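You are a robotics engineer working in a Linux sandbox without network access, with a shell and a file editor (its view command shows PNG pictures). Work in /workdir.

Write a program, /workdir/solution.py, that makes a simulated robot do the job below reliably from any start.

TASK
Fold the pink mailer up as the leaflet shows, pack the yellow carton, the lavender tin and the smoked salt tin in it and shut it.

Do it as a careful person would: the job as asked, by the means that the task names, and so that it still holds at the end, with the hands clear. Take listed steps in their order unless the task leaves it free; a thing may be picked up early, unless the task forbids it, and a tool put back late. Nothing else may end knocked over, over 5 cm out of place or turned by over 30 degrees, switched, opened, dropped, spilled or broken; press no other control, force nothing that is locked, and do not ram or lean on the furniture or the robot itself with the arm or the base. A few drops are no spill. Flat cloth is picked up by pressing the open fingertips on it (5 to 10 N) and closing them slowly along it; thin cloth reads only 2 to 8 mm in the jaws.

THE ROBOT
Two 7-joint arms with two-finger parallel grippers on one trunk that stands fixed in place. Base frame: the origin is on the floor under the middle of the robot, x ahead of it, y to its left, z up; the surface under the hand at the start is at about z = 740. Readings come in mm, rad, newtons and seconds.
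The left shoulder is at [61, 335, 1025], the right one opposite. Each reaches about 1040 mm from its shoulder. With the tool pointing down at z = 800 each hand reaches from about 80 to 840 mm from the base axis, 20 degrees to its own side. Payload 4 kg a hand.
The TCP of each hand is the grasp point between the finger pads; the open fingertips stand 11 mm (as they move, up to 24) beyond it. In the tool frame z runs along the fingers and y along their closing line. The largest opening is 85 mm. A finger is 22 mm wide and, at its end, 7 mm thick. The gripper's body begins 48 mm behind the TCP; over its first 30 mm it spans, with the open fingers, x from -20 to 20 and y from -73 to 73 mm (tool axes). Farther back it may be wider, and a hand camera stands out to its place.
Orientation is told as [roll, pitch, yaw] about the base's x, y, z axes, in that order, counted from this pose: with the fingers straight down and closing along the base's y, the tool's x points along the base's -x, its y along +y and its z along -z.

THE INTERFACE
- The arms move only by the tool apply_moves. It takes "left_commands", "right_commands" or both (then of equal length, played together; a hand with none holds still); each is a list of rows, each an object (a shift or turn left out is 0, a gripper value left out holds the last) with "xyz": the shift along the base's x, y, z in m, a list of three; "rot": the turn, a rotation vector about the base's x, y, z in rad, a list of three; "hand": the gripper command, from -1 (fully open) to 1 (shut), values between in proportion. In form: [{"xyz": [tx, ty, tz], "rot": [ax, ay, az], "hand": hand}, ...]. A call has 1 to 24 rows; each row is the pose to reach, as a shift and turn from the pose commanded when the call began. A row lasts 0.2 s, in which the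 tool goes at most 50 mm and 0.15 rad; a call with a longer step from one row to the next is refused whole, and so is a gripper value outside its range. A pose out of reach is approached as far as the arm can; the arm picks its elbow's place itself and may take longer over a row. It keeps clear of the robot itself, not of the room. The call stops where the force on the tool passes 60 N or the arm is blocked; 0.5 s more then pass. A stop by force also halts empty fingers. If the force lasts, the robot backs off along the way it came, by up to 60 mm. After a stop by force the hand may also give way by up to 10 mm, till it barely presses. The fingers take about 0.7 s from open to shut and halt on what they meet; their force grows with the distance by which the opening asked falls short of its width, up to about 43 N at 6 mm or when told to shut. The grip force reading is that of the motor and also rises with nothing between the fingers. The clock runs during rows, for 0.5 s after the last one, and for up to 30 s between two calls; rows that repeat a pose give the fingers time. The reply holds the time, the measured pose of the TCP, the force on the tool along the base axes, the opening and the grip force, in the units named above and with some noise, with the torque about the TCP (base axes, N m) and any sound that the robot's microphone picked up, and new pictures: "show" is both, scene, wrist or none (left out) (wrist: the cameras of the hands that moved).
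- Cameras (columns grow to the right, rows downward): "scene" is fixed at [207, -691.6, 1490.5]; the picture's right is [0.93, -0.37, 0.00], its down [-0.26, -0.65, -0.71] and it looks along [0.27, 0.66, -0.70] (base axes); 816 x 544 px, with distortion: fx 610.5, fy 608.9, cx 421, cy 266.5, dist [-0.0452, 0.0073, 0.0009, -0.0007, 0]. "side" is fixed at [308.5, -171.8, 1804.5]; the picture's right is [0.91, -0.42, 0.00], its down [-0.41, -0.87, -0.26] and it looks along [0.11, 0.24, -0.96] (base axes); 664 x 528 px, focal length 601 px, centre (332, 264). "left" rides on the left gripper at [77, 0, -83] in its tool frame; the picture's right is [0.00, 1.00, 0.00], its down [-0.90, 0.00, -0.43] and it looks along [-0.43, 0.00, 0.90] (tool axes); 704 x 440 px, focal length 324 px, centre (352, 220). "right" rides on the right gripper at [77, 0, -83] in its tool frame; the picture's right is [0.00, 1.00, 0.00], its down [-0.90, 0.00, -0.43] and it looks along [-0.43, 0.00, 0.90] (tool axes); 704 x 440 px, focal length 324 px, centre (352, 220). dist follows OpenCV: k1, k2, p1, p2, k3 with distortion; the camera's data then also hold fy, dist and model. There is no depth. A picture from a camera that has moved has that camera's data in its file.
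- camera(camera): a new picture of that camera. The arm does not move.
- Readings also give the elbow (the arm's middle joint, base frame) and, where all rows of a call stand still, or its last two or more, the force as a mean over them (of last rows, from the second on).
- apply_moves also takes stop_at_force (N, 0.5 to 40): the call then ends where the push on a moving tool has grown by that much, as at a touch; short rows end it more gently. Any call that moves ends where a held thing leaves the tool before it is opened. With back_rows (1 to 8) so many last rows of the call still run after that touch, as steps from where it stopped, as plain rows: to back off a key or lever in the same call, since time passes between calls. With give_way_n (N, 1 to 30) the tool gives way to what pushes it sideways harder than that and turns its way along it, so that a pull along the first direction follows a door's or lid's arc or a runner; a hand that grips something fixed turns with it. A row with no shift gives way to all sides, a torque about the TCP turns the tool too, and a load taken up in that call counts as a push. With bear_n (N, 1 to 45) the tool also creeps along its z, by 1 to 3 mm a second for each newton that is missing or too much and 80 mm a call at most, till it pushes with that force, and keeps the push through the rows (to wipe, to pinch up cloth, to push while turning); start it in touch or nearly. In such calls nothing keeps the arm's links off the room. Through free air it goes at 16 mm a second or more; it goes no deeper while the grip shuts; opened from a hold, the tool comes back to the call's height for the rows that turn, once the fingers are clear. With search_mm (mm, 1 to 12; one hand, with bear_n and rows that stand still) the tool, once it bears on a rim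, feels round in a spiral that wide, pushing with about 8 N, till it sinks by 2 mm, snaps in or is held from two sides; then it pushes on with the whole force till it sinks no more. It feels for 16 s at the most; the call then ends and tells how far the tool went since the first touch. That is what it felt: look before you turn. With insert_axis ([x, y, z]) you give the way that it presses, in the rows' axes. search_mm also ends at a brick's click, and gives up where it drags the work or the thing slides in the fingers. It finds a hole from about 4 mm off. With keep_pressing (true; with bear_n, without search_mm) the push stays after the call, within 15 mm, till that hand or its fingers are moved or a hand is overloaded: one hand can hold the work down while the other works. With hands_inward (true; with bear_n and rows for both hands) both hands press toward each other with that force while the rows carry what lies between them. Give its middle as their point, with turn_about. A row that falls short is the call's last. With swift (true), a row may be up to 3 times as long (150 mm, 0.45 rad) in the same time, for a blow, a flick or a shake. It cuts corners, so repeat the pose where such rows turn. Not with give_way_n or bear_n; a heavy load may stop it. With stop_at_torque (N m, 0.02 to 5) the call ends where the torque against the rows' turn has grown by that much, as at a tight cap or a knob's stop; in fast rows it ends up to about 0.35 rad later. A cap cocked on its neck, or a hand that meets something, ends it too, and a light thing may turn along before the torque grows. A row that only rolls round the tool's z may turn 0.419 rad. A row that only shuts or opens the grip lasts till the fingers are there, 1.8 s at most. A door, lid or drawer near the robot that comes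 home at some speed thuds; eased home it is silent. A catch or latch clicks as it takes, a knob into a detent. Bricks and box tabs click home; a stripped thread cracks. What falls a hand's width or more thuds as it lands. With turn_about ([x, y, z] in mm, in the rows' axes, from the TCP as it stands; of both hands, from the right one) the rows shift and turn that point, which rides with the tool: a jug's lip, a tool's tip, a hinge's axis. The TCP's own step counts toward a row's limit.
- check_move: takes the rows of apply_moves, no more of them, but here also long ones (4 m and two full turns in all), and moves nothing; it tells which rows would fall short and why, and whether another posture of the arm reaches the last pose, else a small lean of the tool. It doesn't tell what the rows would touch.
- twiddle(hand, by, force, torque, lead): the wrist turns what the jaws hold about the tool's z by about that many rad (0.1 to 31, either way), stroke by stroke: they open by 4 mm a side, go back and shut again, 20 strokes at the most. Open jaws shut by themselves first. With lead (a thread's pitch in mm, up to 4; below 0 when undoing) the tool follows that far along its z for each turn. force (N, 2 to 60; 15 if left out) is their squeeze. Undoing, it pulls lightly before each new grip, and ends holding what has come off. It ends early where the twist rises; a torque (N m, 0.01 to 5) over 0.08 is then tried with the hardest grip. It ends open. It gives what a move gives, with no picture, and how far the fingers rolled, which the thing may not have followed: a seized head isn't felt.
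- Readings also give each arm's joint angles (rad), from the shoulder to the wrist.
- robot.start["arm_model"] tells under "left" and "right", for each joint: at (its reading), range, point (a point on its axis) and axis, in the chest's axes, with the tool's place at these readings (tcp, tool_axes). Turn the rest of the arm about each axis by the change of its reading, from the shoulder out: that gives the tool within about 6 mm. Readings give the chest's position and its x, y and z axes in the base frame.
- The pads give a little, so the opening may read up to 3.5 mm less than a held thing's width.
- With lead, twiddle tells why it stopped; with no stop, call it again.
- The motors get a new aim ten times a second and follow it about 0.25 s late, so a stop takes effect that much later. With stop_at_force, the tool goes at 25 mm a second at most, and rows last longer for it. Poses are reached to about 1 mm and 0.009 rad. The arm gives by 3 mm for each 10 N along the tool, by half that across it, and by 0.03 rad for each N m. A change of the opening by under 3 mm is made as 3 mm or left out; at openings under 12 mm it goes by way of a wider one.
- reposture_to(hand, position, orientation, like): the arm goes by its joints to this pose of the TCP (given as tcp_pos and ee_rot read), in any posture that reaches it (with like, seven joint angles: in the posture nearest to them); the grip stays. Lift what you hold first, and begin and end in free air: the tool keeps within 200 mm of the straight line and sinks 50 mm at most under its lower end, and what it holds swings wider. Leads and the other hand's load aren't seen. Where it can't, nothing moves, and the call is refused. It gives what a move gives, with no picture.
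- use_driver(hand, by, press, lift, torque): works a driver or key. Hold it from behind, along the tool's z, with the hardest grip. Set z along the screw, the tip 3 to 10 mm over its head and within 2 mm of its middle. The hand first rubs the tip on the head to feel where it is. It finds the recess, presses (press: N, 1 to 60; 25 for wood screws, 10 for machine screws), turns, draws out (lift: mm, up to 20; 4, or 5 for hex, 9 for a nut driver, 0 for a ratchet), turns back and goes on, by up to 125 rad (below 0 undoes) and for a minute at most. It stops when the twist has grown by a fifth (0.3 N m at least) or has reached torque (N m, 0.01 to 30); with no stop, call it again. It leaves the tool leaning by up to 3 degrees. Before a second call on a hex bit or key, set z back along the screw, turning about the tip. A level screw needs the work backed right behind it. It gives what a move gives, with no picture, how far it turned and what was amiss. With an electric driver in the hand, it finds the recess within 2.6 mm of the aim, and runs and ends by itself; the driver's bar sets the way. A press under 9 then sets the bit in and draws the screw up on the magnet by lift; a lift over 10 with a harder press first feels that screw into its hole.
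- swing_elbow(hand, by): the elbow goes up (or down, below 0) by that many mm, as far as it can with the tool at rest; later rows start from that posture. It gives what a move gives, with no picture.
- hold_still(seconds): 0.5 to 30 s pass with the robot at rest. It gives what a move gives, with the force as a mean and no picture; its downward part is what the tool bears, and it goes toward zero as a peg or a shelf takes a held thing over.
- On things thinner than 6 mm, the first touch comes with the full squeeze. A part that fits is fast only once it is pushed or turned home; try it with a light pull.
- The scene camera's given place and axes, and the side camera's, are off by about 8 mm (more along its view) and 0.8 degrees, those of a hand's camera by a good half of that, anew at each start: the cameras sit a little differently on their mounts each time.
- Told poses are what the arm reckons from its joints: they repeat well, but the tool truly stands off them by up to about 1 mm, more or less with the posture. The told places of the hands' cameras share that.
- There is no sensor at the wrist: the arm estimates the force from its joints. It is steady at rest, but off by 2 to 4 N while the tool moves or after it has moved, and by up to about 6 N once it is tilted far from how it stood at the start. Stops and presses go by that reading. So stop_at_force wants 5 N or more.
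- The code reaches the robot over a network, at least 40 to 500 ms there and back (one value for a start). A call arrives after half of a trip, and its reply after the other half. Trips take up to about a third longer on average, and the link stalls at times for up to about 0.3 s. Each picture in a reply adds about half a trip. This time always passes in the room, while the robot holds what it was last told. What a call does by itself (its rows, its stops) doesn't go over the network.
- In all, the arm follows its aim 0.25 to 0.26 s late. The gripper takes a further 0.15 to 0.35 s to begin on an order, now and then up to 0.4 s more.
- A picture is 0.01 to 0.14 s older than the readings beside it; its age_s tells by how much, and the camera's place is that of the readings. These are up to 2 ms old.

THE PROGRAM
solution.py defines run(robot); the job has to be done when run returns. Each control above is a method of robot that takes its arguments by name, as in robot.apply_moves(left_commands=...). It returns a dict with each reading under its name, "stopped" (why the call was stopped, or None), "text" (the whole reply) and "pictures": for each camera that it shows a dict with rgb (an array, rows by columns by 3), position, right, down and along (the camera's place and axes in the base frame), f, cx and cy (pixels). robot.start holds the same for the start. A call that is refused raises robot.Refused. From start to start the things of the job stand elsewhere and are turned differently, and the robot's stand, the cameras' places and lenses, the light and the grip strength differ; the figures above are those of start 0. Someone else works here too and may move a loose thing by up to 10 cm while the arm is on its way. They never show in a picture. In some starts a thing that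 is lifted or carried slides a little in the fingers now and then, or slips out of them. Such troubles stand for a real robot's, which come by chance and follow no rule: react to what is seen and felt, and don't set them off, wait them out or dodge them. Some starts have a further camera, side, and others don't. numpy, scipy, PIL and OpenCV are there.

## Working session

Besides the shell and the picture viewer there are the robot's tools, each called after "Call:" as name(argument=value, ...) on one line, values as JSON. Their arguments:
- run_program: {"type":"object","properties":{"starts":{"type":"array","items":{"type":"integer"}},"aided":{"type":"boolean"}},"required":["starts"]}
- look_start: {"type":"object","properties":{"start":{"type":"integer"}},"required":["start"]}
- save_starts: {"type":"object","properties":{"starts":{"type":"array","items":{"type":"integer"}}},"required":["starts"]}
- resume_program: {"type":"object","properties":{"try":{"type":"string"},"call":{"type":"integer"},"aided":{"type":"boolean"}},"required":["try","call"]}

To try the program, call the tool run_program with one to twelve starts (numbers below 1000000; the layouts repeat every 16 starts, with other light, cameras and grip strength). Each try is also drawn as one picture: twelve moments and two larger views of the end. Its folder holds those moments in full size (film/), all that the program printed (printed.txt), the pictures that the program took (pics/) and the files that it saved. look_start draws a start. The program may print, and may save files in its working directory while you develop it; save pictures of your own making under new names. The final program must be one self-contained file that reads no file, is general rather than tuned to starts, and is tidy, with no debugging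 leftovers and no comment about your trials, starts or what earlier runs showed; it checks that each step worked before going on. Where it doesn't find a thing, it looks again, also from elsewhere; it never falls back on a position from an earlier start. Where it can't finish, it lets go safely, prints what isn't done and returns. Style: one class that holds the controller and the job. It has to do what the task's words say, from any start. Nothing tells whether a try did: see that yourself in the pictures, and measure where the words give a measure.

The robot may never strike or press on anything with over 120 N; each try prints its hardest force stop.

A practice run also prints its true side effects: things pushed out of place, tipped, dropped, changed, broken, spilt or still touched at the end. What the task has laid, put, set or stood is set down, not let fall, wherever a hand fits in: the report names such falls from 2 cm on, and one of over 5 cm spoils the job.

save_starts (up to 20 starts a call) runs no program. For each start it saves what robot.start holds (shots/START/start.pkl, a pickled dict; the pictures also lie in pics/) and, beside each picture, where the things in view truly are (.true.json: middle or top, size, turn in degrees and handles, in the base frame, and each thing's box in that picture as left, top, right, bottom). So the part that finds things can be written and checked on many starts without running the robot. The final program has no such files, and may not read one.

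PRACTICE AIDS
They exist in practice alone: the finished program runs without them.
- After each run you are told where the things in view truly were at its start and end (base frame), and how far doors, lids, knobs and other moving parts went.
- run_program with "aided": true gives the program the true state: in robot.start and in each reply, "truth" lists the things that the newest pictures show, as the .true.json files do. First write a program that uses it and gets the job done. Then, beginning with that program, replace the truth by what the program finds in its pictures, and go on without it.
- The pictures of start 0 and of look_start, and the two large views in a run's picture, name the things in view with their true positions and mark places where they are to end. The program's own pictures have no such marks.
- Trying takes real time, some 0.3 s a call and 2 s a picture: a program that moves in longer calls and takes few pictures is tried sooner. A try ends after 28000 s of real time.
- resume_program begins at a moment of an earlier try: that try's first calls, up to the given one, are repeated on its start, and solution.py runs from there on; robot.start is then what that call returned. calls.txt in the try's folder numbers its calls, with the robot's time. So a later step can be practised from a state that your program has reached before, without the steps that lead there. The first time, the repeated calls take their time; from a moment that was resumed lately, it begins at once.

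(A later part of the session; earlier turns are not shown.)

Call:
run_program(starts=[2,4,9,14,0,8], aided=true)

```text
start 2: the program ran to its end; ended at 14 s after 5 calls; force stops 0; side effects: none; picture: runs/044_start2/film.png
truly, at the start (base frame, mm): pink mailer middle [371.0, 316.0, 741.0], turned -135.0 degrees; yellow carton middle [416.0, -217.0, 755.0], turned 20.0 degrees; pink mailer inside top [373.0, 313.0, 743.0], turned -135.0 degrees; lavender tin middle [362.0, -67.0, 756.0], turned 20.0 degrees; smoked salt tin middle [389.0, -142.0, 756.0], turned 20.0 degrees; orange prep tray middle [389.0, -144.0, 745.0], turned 20.0 degrees; pink mailer back wall middle [430.0, 256.0, 741.0], turned to -0.0 degrees (shut 90.0, open 0.0); pink mailer left back ear middle [506.0, 334.0, 741.0], turned to 0.0 degrees (shut 90.0, open 0.0); pink mailer lid middle [489.0, 198.0, 741.0], turned to -0.0 degrees (shut 90.0, open 0.0); pink mailer left outer wall middle [455.0, 400.0, 741.0], turned to -0.0 degrees (shut 90.0, open 0.0); pink mailer left lid wing middle [559.0, 268.0, 741.0], turned to 0.0 degrees (shut 90.0, open 0.0); pink mailer right lid wing middle [419.0, 127.0, 741.0], turned to 0.0 degrees (shut 90.0, open 0.0); mailer leaflet middle [717.0, 320.0, 873.0], turned -80.0 degrees; pink mailer left wall top middle [479.0, 424.0, 741.0], turned to 0.0 degrees (shut 90.0, open 0.0); pink mailer right back ear middle [352.0, 181.0, 741.0], turned to 0.0 degrees (shut 90.0, open 0.0); pink mailer left inner wall middle [502.0, 448.0, 741.0], turned to 0.0 degrees (shut 90.0, open 0.0)
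truly, at the end (base frame, mm): pink mailer middle [371.0, 316.0, 741.0], turned -135.0 degrees; yellow carton middle [416.0, -217.0, 755.0], turned 20.0 degrees; pink mailer inside top [373.0, 313.0, 743.0], turned -135.0 degrees; lavender tin middle [362.0, -67.0, 756.0], turned 20.0 degrees; smoked salt tin middle [389.0, -142.0, 756.0], turned 20.0 degrees; pink mailer left outer wall middle [455.0, 400.0, 741.0], turned to -0.0 degrees (shut 90.0, open 0.0); pink mailer right lid wing middle [419.0, 127.0, 741.0], turned to 0.0 degrees (shut 90.0, open 0.0); pink mailer left wall top middle [479.0, 424.0, 741.0], turned to 0.0 degrees (shut 90.0, open 0.0); pink mailer lid middle [489.0, 198.0, 741.0], turned to -0.0 degrees (shut 90.0, open 0.0); pink mailer left inner wall middle [502.0, 448.0, 741.0], turned to 0.0 degrees (shut 90.0, open 0.0); pink mailer left back ear middle [506.0, 334.0, 741.0], turned to 0.0 degrees (shut 90.0, open 0.0); pink mailer left front ear middle [389.0, 452.0, 741.0], turned to -0.0 degrees (shut 90.0, open 0.0); pink mailer tuck flap middle [545.0, 142.0, 741.0], turned to -0.0 degrees (shut 90.0, open 0.0); pink mailer right back ear middle [352.0, 181.0, 741.0], turned to 0.0 degrees (shut 90.0, open 0.0); pink mailer back wall middle [430.0, 256.0, 741.0], turned to -0.0 degrees (shut 90.0, open 0.0); pink mailer front wall middle [311.0, 376.0, 741.0], turned to 0.0 degrees (shut 90.0, open 0.0)
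truly, parts that move: pink mailer back wall turns from 90 (shut) to 0 (open) degrees: -0 at the start, -0 to -0 on the way, -0 at the end; pink mailer left back ear turns from 90 (shut) to 0 (open) degrees: 0 at the start, 0 to 0 on the way, 0 at the end; pink mailer lid turns from 90 (shut) to 0 (open) degrees: -0 at the start, -0 to -0 on the way, -0 at the end; pink mailer left outer wall turns from 90 (shut) to 0 (open) degrees: -0 at the start, -0 to -0 on the way, -0 at the end; pink mailer left lid wing turns from 90 (shut) to 0 (open) degrees: 0 at the start, 0 to 0 on the way, 0 at the end; pink mailer right lid wing turns from 90 (shut) to 0 (open) degrees: 0 at the start, 0 to 0 on the way, 0 at the end; pink mailer left wall top turns from 90 (shut) to 0 (open) degrees: 0 at the start, 0 to 0 on the way, 0 at the end; pink mailer right back ear turns from 90 (shut) to 0 (open) degrees: 0 at the start, 0 to 0 on the way, 0 at the end
left repostured 2.5 [386.5, 411.0, 975.7] [386.2 410.8 975.8]
right repostured 3.4 [386.6, 110.9, 975.6] [386.2 110.8 975.8]
     q [-1.14, 1.0, -1.9, 1.91, 0.93, 1.65, 2.26] [0.44, 0.88, -1.14, 1.18, 0.78, 1.52, 1.69]
     q [-1.31, 1.11, -1.46, 1.8, 0.72, 1.22, 1.27] [0.12, 0.78, -0.89, 1.71, 0.48, 0.6, 0.46]
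     q [-0.82, 0.52, -0.94, 1.86, 0.49, 1.02, -0.33] [0.76, 0.82, -0.25, 1.05, 0.18, 1.3, -0.98]
14.2 17.427095890045166 1972.6662764549255

start 4: the program ran to its end; ended at 17 s after 5 calls; force stops 0; side effects: none; picture: runs/044_start4/film.png
truly, at the start (base frame, mm): pink mailer middle [403.0, 201.0, 741.0], turned -20.0 degrees; yellow carton middle [501.0, -37.0, 755.0], turned -104.0 degrees; pink mailer inside top [404.0, 205.0, 743.0], turned -20.0 degrees; lavender tin middle [657.0, -74.0, 756.0], turned -104.0 degrees; smoked salt tin middle [579.0, -55.0, 756.0], turned -104.0 degrees; pink mailer right back ear middle [533.0, 242.0, 741.0], turned to 0.0 degrees (shut 90.0, open 0.0); pink mailer back wall middle [432.0, 281.0, 741.0], turned to -0.0 degrees (shut 90.0, open 0.0); pink mailer right outer wall middle [514.0, 160.0, 741.0], turned to -0.0 degrees (shut 90.0, open 0.0); pink mailer right lid wing middle [554.0, 324.0, 741.0], turned to 0.0 degrees (shut 90.0, open 0.0); pink mailer right wall top middle [546.0, 148.0, 741.0], turned to 0.0 degrees (shut 90.0, open 0.0); pink mailer lid middle [461.0, 359.0, 741.0], turned to -0.0 degrees (shut 90.0, open 0.0); pink mailer right inner wall middle [577.0, 137.0, 741.0], turned to 0.0 degrees (shut 90.0, open 0.0); pink mailer right front ear middle [476.0, 86.0, 741.0], turned to -0.0 degrees (shut 90.0, open 0.0); pink mailer front wall middle [374.0, 123.0, 741.0], turned to 0.0 degrees (shut 90.0, open 0.0); pink mailer left back ear middle [330.0, 317.0, 741.0], turned to 0.0 degrees (shut 90.0, open 0.0); mailer leaflet middle [755.0, 308.0, 873.0], turned -99.0 degrees
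truly, at the end (base frame, mm): pink mailer middle [403.0, 201.0, 741.0], turned -20.0 degrees; yellow carton middle [501.0, -37.0, 755.0], turned -104.0 degrees; pink mailer inside top [404.0, 205.0, 743.0], turned -20.0 degrees; lavender tin middle [657.0, -74.0, 756.0], turned -104.0 degrees; smoked salt tin middle [579.0, -55.0, 756.0], turned -104.0 degrees; pink mailer lid middle [461.0, 359.0, 741.0], turned to -0.0 degrees (shut 90.0, open 0.0); pink mailer tuck flap middle [488.0, 433.0, 741.0], turned to -0.0 degrees (shut 90.0, open 0.0); pink mailer right front ear middle [476.0, 86.0, 741.0], turned to -0.0 degrees (shut 90.0, open 0.0); pink mailer right outer wall middle [514.0, 160.0, 741.0], turned to -0.0 degrees (shut 90.0, open 0.0); pink mailer front wall middle [374.0, 123.0, 741.0], turned to 0.0 degrees (shut 90.0, open 0.0); pink mailer left lid wing middle [368.0, 393.0, 741.0], turned to 0.0 degrees (shut 90.0, open 0.0); pink mailer right wall top middle [546.0, 148.0, 741.0], turned to 0.0 degrees (shut 90.0, open 0.0); pink mailer back wall middle [432.0, 281.0, 741.0], turned to -0.0 degrees (shut 90.0, open 0.0); pink mailer right inner wall middle [577.0, 137.0, 741.0], turned to 0.0 degrees (shut 90.0, open 0.0); pink mailer right back ear middle [533.0, 242.0, 741.0], turned to 0.0 degrees (shut 90.0, open 0.0); pink mailer right lid wing middle [554.0, 324.0, 741.0], turned to 0.0 degrees (shut 90.0, open 0.0)
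truly, parts that move: pink mailer right back ear turns from 90 (shut) to 0 (open) degrees: 0 at the start, 0 to 0 on the way, 0 at the end; pink mailer back wall turns from 90 (shut) to 0 (open) degrees: -0 at the start, -0 to -0 on the way, -0 at the end; pink mailer right outer wall turns from 90 (shut) to 0 (open) degrees: -0 at the start, -0 to -0 on the way, -0 at the end; pink mailer right lid wing turns from 90 (shut) to 0 (open) degrees: 0 at the start, 0 to 0 on the way, 0 at the end; pink mailer right wall top turns from 90 (shut) to 0 (open) degrees: 0 at the start, 0 to 0 on the way, 0 at the end; pink mailer lid turns from 90 (shut) to 0 (open) degrees: -0 at the start, -0 to -0 on the way, -0 at the end; pink mailer right inner wall turns from 90 (shut) to 0 (open) degrees: 0 at the start, 0 to 0 on the way, 0 at the end; pink mailer right front ear turns from 90 (shut) to 0 (open) degrees: -0 at the start, -0 to -0 on the way, -0 at the end
left repostured 4.4 [389.7, 425.1, 975.6] [389.7 424.3 975.8]
right repostured 3.2 [389.4, 124.5, 976.1] [389.7 124.3 975.8]
     q [-1.16, 1.03, -1.91, 1.89, 0.95, 1.68, 2.28] [0.48, 0.9, -1.14, 1.13, 0.8, 1.54, 1.7]
     q [-1.32, 1.14, -1.47, 1.76, 0.73, 1.26, 1.29] [0.15, 0.8, -0.88, 1.68, 0.51, 0.6, 0.43]
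     q [-0.85, 0.55, -0.97, 1.83, 0.52, 1.04, -0.32] [0.77, 0.84, -0.26, 1.0, 0.2, 1.32, -1.0]
16.3 19.906259298324585 1944.333018541336

start 9: the program ran to its end; ended at 15 s after 5 calls; force stops 0; side effects: none; picture: runs/044_start9/film.png
truly, at the start (base frame, mm): pink mailer middle [312.0, 215.0, 741.0], turned -99.0 degrees; yellow carton middle [390.0, -310.0, 755.0], turned 2.0 degrees; pink mailer inside top [316.0, 214.0, 743.0], turned -99.0 degrees; lavender tin middle [384.0, -150.0, 756.0], turned 2.0 degrees; smoked salt tin middle [387.0, -230.0, 756.0], turned 2.0 degrees; orange prep tray middle [387.0, -232.0, 745.0], turned 2.0 degrees; pink mailer lid middle [477.0, 190.0, 741.0], turned to -0.0 degrees (shut 90.0, open 0.0); pink mailer left lid wing middle [493.0, 288.0, 741.0], turned to 0.0 degrees (shut 90.0, open 0.0); pink mailer tuck flap middle [556.0, 178.0, 741.0], turned to -0.0 degrees (shut 90.0, open 0.0); pink mailer back wall middle [396.0, 202.0, 741.0], turned to -0.0 degrees (shut 90.0, open 0.0); pink mailer left back ear middle [410.0, 310.0, 741.0], turned to 0.0 degrees (shut 90.0, open 0.0); pink mailer right lid wing middle [463.0, 91.0, 741.0], turned to 0.0 degrees (shut 90.0, open 0.0); napkin middle [576.0, -434.0, 757.0], its own corners [[554.0, -435.0, 740.0], [509.0, -507.0, 741.0], [603.0, -436.0, 741.0], [611.0, -310.0, 743.0]], 23% lying open; mailer leaflet middle [749.0, 141.0, 873.0], turned -94.0 degrees; pink mailer right back ear middle [377.0, 95.0, 741.0], turned to 0.0 degrees (shut 90.0, open 0.0); pink mailer left outer wall middle [330.0, 333.0, 741.0], turned to -0.0 degrees (shut 90.0, open 0.0)
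truly, at the end (base frame, mm): pink mailer middle [312.0, 215.0, 741.0], turned -99.0 degrees; yellow carton middle [390.0, -310.0, 755.0], turned 2.0 degrees; pink mailer inside top [316.0, 214.0, 743.0], turned -99.0 degrees; lavender tin middle [384.0, -150.0, 756.0], turned 2.0 degrees; smoked salt tin middle [387.0, -230.0, 756.0], turned 2.0 degrees; pink mailer left back ear middle [410.0, 310.0, 741.0], turned to 0.0 degrees (shut 90.0, open 0.0); pink mailer right back ear middle [377.0, 95.0, 741.0], turned to 0.0 degrees (shut 90.0, open 0.0); pink mailer right lid wing middle [463.0, 91.0, 741.0], turned to 0.0 degrees (shut 90.0, open 0.0); pink mailer left outer wall middle [330.0, 333.0, 741.0], turned to -0.0 degrees (shut 90.0, open 0.0); pink mailer left wall top middle [335.0, 366.0, 741.0], turned to 0.0 degrees (shut 90.0, open 0.0); pink mailer left lid wing middle [493.0, 288.0, 741.0], turned to 0.0 degrees (shut 90.0, open 0.0); pink mailer left inner wall middle [340.0, 399.0, 741.0], turned to 0.0 degrees (shut 90.0, open 0.0); pink mailer right outer wall middle [294.0, 97.0, 741.0], turned to -0.0 degrees (shut 90.0, open 0.0); pink mailer right wall top middle [289.0, 64.0, 741.0], turned to 0.0 degrees (shut 90.0, open 0.0); pink mailer back wall middle [396.0, 202.0, 741.0], turned to -0.0 degrees (shut 90.0, open 0.0); pink mailer right inner wall middle [284.0, 31.0, 741.0], turned to 0.0 degrees (shut 90.0, open 0.0)
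truly, parts that move: pink mailer lid turns from 90 (shut) to 0 (open) degrees: -0 at the start, -0 to -0 on the way, -0 at the end; pink mailer left lid wing turns from 90 (shut) to 0 (open) degrees: 0 at the start, 0 to 0 on the way, 0 at the end; pink mailer tuck flap turns from 90 (shut) to 0 (open) degrees: -0 at the start, -0 to -0 on the way, -0 at the end; pink mailer back wall turns from 90 (shut) to 0 (open) degrees: -0 at the start, -0 to -0 on the way, -0 at the end; pink mailer left back ear turns from 90 (shut) to 0 (open) degrees: 0 at the start, 0 to 0 on the way, 0 at the end; pink mailer right lid wing turns from 90 (shut) to 0 (open) degrees: 0 at the start, 0 to 0 on the way, 0 at the end; pink mailer right back ear turns from 90 (shut) to 0 (open) degrees: 0 at the start, 0 to 0 on the way, 0 at the end; pink mailer left outer wall turns from 90 (shut) to 0 (open) degrees: -0 at the start, -0 to -0 on the way, -0 at the end
left repostured 4.7 [348.9, 353.3, 975.4] [349.  352.8 975.8]
right repostured 2.7 [348.5, 53.0, 975.5] [349.   52.8 975.8]
     q [-1.1, 0.9, -1.93, 2.03, 0.83, 1.54, 2.1] [0.38, 0.64, -0.94, 1.47, 0.52, 1.3, 1.77]
     q [-1.31, 0.99, -1.43, 2.0, 0.64, 1.03, 1.2] [0.11, 0.59, -0.69, 1.93, 0.05, 0.45, 0.87]
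     q [-0.67, 0.38, -0.87, 1.99, 0.37, 0.93, -0.38] [0.91, 0.63, 0.08, 1.39, -0.04, 1.13, -0.81]
14.9 19.705660343170166 1973.1812551021576

start 14: the program ran to its end; ended at 26 s after 5 calls; force stops 0; side effects: none; picture: runs/044_start14/film.png
truly, at the start (base frame, mm): pink mailer middle [465.0, 306.0, 741.0], turned -155.0 degrees; yellow carton middle [426.0, -188.0, 755.0], turned -18.0 degrees; pink mailer inside top [466.0, 302.0, 743.0], turned -155.0 degrees; lavender tin middle [476.0, -36.0, 756.0], turned -18.0 degrees; smoked salt tin middle [451.0, -112.0, 756.0], turned -18.0 degrees; orange prep tray middle [450.0, -114.0, 745.0], turned -18.0 degrees; pink mailer left outer wall middle [572.0, 356.0, 741.0], turned to -0.0 degrees (shut 90.0, open 0.0); pink mailer left front ear middle [527.0, 427.0, 741.0], turned to -0.0 degrees (shut 90.0, open 0.0); pink mailer left wall top middle [603.0, 371.0, 741.0], turned to 0.0 degrees (shut 90.0, open 0.0); pink mailer left inner wall middle [633.0, 385.0, 741.0], turned to 0.0 degrees (shut 90.0, open 0.0); pink mailer front wall middle [429.0, 382.0, 741.0], turned to 0.0 degrees (shut 90.0, open 0.0); pink mailer left back ear middle [598.0, 277.0, 741.0], turned to 0.0 degrees (shut 90.0, open 0.0); pink mailer back wall middle [501.0, 229.0, 741.0], turned to -0.0 degrees (shut 90.0, open 0.0); pink mailer tuck flap middle [570.0, 83.0, 741.0], turned to -0.0 degrees (shut 90.0, open 0.0); pink mailer left lid wing middle [626.0, 196.0, 741.0], turned to 0.0 degrees (shut 90.0, open 0.0); pink mailer right front ear middle [331.0, 334.0, 741.0], turned to -0.0 degrees (shut 90.0, open 0.0)
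truly, at the end (base frame, mm): pink mailer middle [465.0, 306.0, 741.0], turned -155.0 degrees; yellow carton middle [426.0, -188.0, 755.0], turned -18.0 degrees; pink mailer inside top [466.0, 302.0, 743.0], turned -155.0 degrees; lavender tin middle [476.0, -36.0, 756.0], turned -18.0 degrees; smoked salt tin middle [451.0, -112.0, 756.0], turned -18.0 degrees; pink mailer lid middle [536.0, 154.0, 741.0], turned to -0.0 degrees (shut 90.0, open 0.0); pink mailer left outer wall middle [572.0, 356.0, 741.0], turned to -0.0 degrees (shut 90.0, open 0.0); pink mailer tuck flap middle [570.0, 83.0, 741.0], turned to -0.0 degrees (shut 90.0, open 0.0); pink mailer left front ear middle [527.0, 427.0, 741.0], turned to -0.0 degrees (shut 90.0, open 0.0); pink mailer right lid wing middle [446.0, 111.0, 741.0], turned to 0.0 degrees (shut 90.0, open 0.0); pink mailer left wall top middle [603.0, 371.0, 741.0], turned to 0.0 degrees (shut 90.0, open 0.0); pink mailer front wall middle [429.0, 382.0, 741.0], turned to 0.0 degrees (shut 90.0, open 0.0); pink mailer left inner wall middle [633.0, 385.0, 741.0], turned to 0.0 degrees (shut 90.0, open 0.0); pink mailer left back ear middle [598.0, 277.0, 741.0], turned to 0.0 degrees (shut 90.0, open 0.0); pink mailer back wall middle [501.0, 229.0, 741.0], turned to -0.0 degrees (shut 90.0, open 0.0); pink mailer right back ear middle [402.0, 184.0, 741.0], turned to 0.0 degrees (shut 90.0, open 0.0)
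truly, parts that move: pink mailer left outer wall turns from 90 (shut) to 0 (open) degrees: -0 at the start, -0 to -0 on the way, -0 at the end; pink mailer left front ear turns from 90 (shut) to 0 (open) degrees: -0 at the start, -0 to -0 on the way, -0 at the end; pink mailer left wall top turns from 90 (shut) to 0 (open) degrees: 0 at the start, 0 to 0 on the way, 0 at the end; pink mailer left inner wall turns from 90 (shut) to 0 (open) degrees: 0 at the start, 0 to 0 on the way, 0 at the end; pink mailer front wall turns from 90 (shut) to 0 (open) degrees: 0 at the start, 0 to 0 on the way, 0 at the end; pink mailer left back ear turns from 90 (shut) to 0 (open) degrees: 0 at the start, 0 to 0 on the way, 0 at the end; pink mailer back wall turns from 90 (shut) to 0 (open) degrees: -0 at the start, -0 to -0 on the way, -0 at the end; pink mailer tuck flap turns from 90 (shut) to 0 (open) degrees: -0 at the start, -0 to -0 on the way, -0 at the end
left repostured 15.6 [458.1, 385.2, 976.0] [458.  385.3 975.8]
right repostured 2.7 [458.0, 85.6, 975.6] [458.   85.3 975.8]
     q [-0.98, 0.8, -1.53, 1.72, 0.81, 1.44, 2.46] [0.36, 0.98, -1.25, 1.05, 0.9, 1.62, 1.82]
     q [-1.05, 0.94, -1.1, 1.62, 0.42, 1.09, 1.5] [-0.02, 0.95, -1.06, 1.54, 0.65, 0.78, 0.49]
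     q [-0.4, 0.53, -0.5, 1.64, 0.29, 1.04, -0.18] [0.59, 0.93, -0.46, 0.87, 0.37, 1.41, -0.95]
26.0 25.414132356643677 1943.9199440479279

start 0: the program ran to its end; ended at 26 s after 5 calls; force stops 0; side effects: none; picture: runs/044_start0/film.png
truly, at the start (base frame, mm): pink mailer middle [374.0, 140.0, 741.0], turned -60.0 degrees; yellow carton middle [477.0, -216.0, 755.0], turned 172.0 degrees; pink mailer inside top [377.0, 142.0, 743.0], turned -60.0 degrees; lavender tin middle [456.0, -375.0, 756.0], turned 172.0 degrees; smoked salt tin middle [467.0, -296.0, 756.0], turned 172.0 degrees; napkin middle [626.0, -484.0, 757.0], its own corners [[604.0, -485.0, 740.0], [559.0, -557.0, 741.0], [653.0, -486.0, 741.0], [661.0, -360.0, 743.0]], 23% lying open; pink mailer back wall middle [447.0, 181.0, 741.0], turned to -0.0 degrees (shut 90.0, open 0.0); orange prep tray middle [467.0, -294.0, 745.0], turned 172.0 degrees; pink mailer right back ear middle [500.0, 86.0, 741.0], turned to 0.0 degrees (shut 90.0, open 0.0); pink mailer right outer wall middle [432.0, 36.0, 741.0], turned to -0.0 degrees (shut 90.0, open 0.0); pink mailer lid middle [519.0, 222.0, 741.0], turned to -0.0 degrees (shut 90.0, open 0.0); pink mailer right lid wing middle [569.0, 136.0, 741.0], turned to 0.0 degrees (shut 90.0, open 0.0); pink mailer right wall top middle [449.0, 7.0, 741.0], turned to 0.0 degrees (shut 90.0, open 0.0); pink mailer front wall middle [300.0, 98.0, 741.0], turned to 0.0 degrees (shut 90.0, open 0.0); pink mailer left back ear middle [392.0, 275.0, 741.0], turned to 0.0 degrees (shut 90.0, open 0.0); pink mailer right front ear middle [355.0, 4.0, 741.0], turned to -0.0 degrees (shut 90.0, open 0.0)
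truly, at the end (base frame, mm): pink mailer middle [374.0, 140.0, 741.0], turned -60.0 degrees; yellow carton middle [477.0, -216.0, 755.0], turned 172.0 degrees; pink mailer inside top [377.0, 142.0, 743.0], turned -60.0 degrees; lavender tin middle [456.0, -375.0, 756.0], turned 172.0 degrees; smoked salt tin middle [467.0, -296.0, 756.0], turned 172.0 degrees; pink mailer left lid wing middle [471.0, 309.0, 741.0], turned to 0.0 degrees (shut 90.0, open 0.0); pink mailer right outer wall middle [432.0, 36.0, 741.0], turned to -0.0 degrees (shut 90.0, open 0.0); pink mailer right wall top middle [449.0, 7.0, 741.0], turned to 0.0 degrees (shut 90.0, open 0.0); pink mailer right back ear middle [500.0, 86.0, 741.0], turned to 0.0 degrees (shut 90.0, open 0.0); pink mailer right inner wall middle [465.0, -22.0, 741.0], turned to 0.0 degrees (shut 90.0, open 0.0); pink mailer left back ear middle [392.0, 275.0, 741.0], turned to 0.0 degrees (shut 90.0, open 0.0); pink mailer lid middle [519.0, 222.0, 741.0], turned to -0.0 degrees (shut 90.0, open 0.0); pink mailer right front ear middle [355.0, 4.0, 741.0], turned to -0.0 degrees (shut 90.0, open 0.0); pink mailer back wall middle [447.0, 181.0, 741.0], turned to -0.0 degrees (shut 90.0, open 0.0); pink mailer tuck flap middle [588.0, 261.0, 741.0], turned to -0.0 degrees (shut 90.0, open 0.0); pink mailer right lid wing middle [569.0, 136.0, 741.0], turned to 0.0 degrees (shut 90.0, open 0.0)
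truly, parts that move: pink mailer back wall turns from 90 (shut) to 0 (open) degrees: -0 at the start, -0 to -0 on the way, -0 at the end; pink mailer right back ear turns from 90 (shut) to 0 (open) degrees: 0 at the start, 0 to 0 on the way, 0 at the end; pink mailer right outer wall turns from 90 (shut) to 0 (open) degrees: -0 at the start, -0 to -0 on the way, -0 at the end; pink mailer lid turns from 90 (shut) to 0 (open) degrees: -0 at the start, -0 to -0 on the way, -0 at the end; pink mailer right lid wing turns from 90 (shut) to 0 (open) degrees: 0 at the start, 0 to 0 on the way, 0 at the end; pink mailer right wall top turns from 90 (shut) to 0 (open) degrees: 0 at the start, 0 to 0 on the way, 0 at the end; pink mailer front wall turns from 90 (shut) to 0 (open) degrees: 0 at the start, 0 to 0 on the way, 0 at the end; pink mailer left back ear turns from 90 (shut) to 0 (open) degrees: 0 at the start, 0 to 0 on the way, 0 at the end
left repostured 3.3 [401.0, 328.8, 975.4] [401.5 329.  975.8]
right repostured 13.6 [401.4, 28.5, 976.0] [401.5  29.  975.8]
     q [-0.86, 0.35, -1.11, 1.9, 0.35, 1.12, 2.76] [0.26, 0.71, -1.03, 1.4, 0.61, 1.36, 1.84]
     q [-0.86, 0.61, -0.69, 1.89, -0.06, 0.86, 1.85] [-0.02, 0.68, -0.78, 1.82, 0.19, 0.55, 0.84]
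     q [-0.04, 0.37, -0.11, 1.84, 0.05, 0.94, -0.09] [0.73, 0.68, -0.05, 1.29, 0.03, 1.17, -0.78]
25.6 25.715829133987427 1943.8622398376465

start 8: the program ran to its end; ended at 17 s after 5 calls; force stops 0; side effects: none; picture: runs/044_start8/film.png
truly, at the start (base frame, mm): pink mailer middle [339.0, 149.0, 741.0], turned -75.0 degrees; yellow carton middle [306.0, -183.0, 755.0], turned -163.0 degrees; pink mailer inside top [343.0, 150.0, 743.0], turned -75.0 degrees; lavender tin middle [354.0, -336.0, 756.0], turned -163.0 degrees; smoked salt tin middle [330.0, -260.0, 756.0], turned -163.0 degrees; pink mailer right lid wing middle [527.0, 97.0, 741.0], turned to 0.0 degrees (shut 90.0, open 0.0); pink mailer right back ear middle [448.0, 66.0, 741.0], turned to 0.0 degrees (shut 90.0, open 0.0); mailer leaflet middle [755.0, 43.0, 873.0], turned -87.0 degrees; pink mailer lid middle [500.0, 193.0, 741.0], turned to -0.0 degrees (shut 90.0, open 0.0); pink mailer tuck flap middle [577.0, 214.0, 741.0], turned to -0.0 degrees (shut 90.0, open 0.0); napkin middle [576.0, -484.0, 757.0], its own corners [[554.0, -485.0, 740.0], [509.0, -557.0, 741.0], [603.0, -486.0, 741.0], [611.0, -360.0, 743.0]], 23% lying open; pink mailer back wall middle [421.0, 172.0, 741.0], turned to -0.0 degrees (shut 90.0, open 0.0); pink mailer right outer wall middle [370.0, 35.0, 741.0], turned to -0.0 degrees (shut 90.0, open 0.0); pink mailer right wall top middle [379.0, 2.0, 741.0], turned to 0.0 degrees (shut 90.0, open 0.0); pink mailer right inner wall middle [388.0, -30.0, 741.0], turned to 0.0 degrees (shut 90.0, open 0.0); pink mailer left lid wing middle [475.0, 289.0, 741.0], turned to 0.0 degrees (shut 90.0, open 0.0)
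truly, at the end (base frame, mm): pink mailer middle [339.0, 149.0, 741.0], turned -75.0 degrees; yellow carton middle [306.0, -183.0, 755.0], turned -163.0 degrees; pink mailer inside top [343.0, 150.0, 743.0], turned -75.0 degrees; lavender tin middle [354.0, -336.0, 756.0], turned -163.0 degrees; smoked salt tin middle [330.0, -260.0, 756.0], turned -163.0 degrees; pink mailer right back ear middle [448.0, 66.0, 741.0], turned to 0.0 degrees (shut 90.0, open 0.0); pink mailer left lid wing middle [475.0, 289.0, 741.0], turned to 0.0 degrees (shut 90.0, open 0.0); pink mailer left back ear middle [391.0, 276.0, 741.0], turned to 0.0 degrees (shut 90.0, open 0.0); pink mailer right outer wall middle [370.0, 35.0, 741.0], turned to -0.0 degrees (shut 90.0, open 0.0); pink mailer right wall top middle [379.0, 2.0, 741.0], turned to 0.0 degrees (shut 90.0, open 0.0); pink mailer right inner wall middle [388.0, -30.0, 741.0], turned to 0.0 degrees (shut 90.0, open 0.0); pink mailer right lid wing middle [527.0, 97.0, 741.0], turned to 0.0 degrees (shut 90.0, open 0.0); pink mailer lid middle [500.0, 193.0, 741.0], turned to -0.0 degrees (shut 90.0, open 0.0); pink mailer back wall middle [421.0, 172.0, 741.0], turned to -0.0 degrees (shut 90.0, open 0.0); pink mailer left outer wall middle [308.0, 264.0, 741.0], turned to -0.0 degrees (shut 90.0, open 0.0); pink mailer left wall top middle [299.0, 297.0, 741.0], turned to 0.0 degrees (shut 90.0, open 0.0)
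truly, parts that move: pink mailer right lid wing turns from 90 (shut) to 0 (open) degrees: 0 at the start, 0 to 0 on the way, 0 at the end; pink mailer right back ear turns from 90 (shut) to 0 (open) degrees: 0 at the start, 0 to 0 on the way, 0 at the end; pink mailer lid turns from 90 (shut) to 0 (open) degrees: -0 at the start, -0 to -0 on the way, -0 at the end; pink mailer tuck flap turns from 90 (shut) to 0 (open) degrees: -0 at the start, -0 to -0 on the way, -0 at the end; pink mailer back wall turns from 90 (shut) to 0 (open) degrees: -0 at the start, -0 to -0 on the way, -0 at the end; pink mailer right outer wall turns from 90 (shut) to 0 (open) degrees: -0 at the start, -0 to -0 on the way, -0 at the end; pink mailer right wall top turns from 90 (shut) to 0 (open) degrees: 0 at the start, 0 to 0 on the way, 0 at the end; pink mailer right inner wall turns from 90 (shut) to 0 (open) degrees: 0 at the start, 0 to 0 on the way, 0 at the end
left repostured 3.8 [374.1, 319.6, 975.9] [374.3 319.2 975.8]
right repostured 3.4 [373.9, 19.3, 975.9] [374.3  19.2 975.8]
     q [-0.92, 0.26, -1.13, 1.97, 0.26, 1.08, 2.81] [0.28, 0.61, -0.93, 1.5, 0.51, 1.28, 1.86]
     q [-0.88, 0.56, -0.69, 1.98, -0.1, 0.82, 1.9] [0.0, 0.6, -0.7, 1.92, 0.0, 0.48, 1.0]
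     q [-0.04, 0.32, -0.14, 1.93, 0.05, 0.9, -0.13] [0.83, 0.61, 0.09, 1.41, -0.04, 1.12, -0.74]
16.4 17.703468084335327 1944.6307928562164
```

```bash
cd /workdir; ls; wc -l *.py
```

```text
dry.py
e.py
geo.py
late.py
lib.py
mont.py
pics
runs
shots
solution.py
stages.py
start0
v
viz.py
   52 dry.py
   17 e.py
   58 geo.py
  139 late.py
  155 lib.py
   11 mont.py
  406 solution.py
  234 stages.py
   43 viz.py
 1115 total
```

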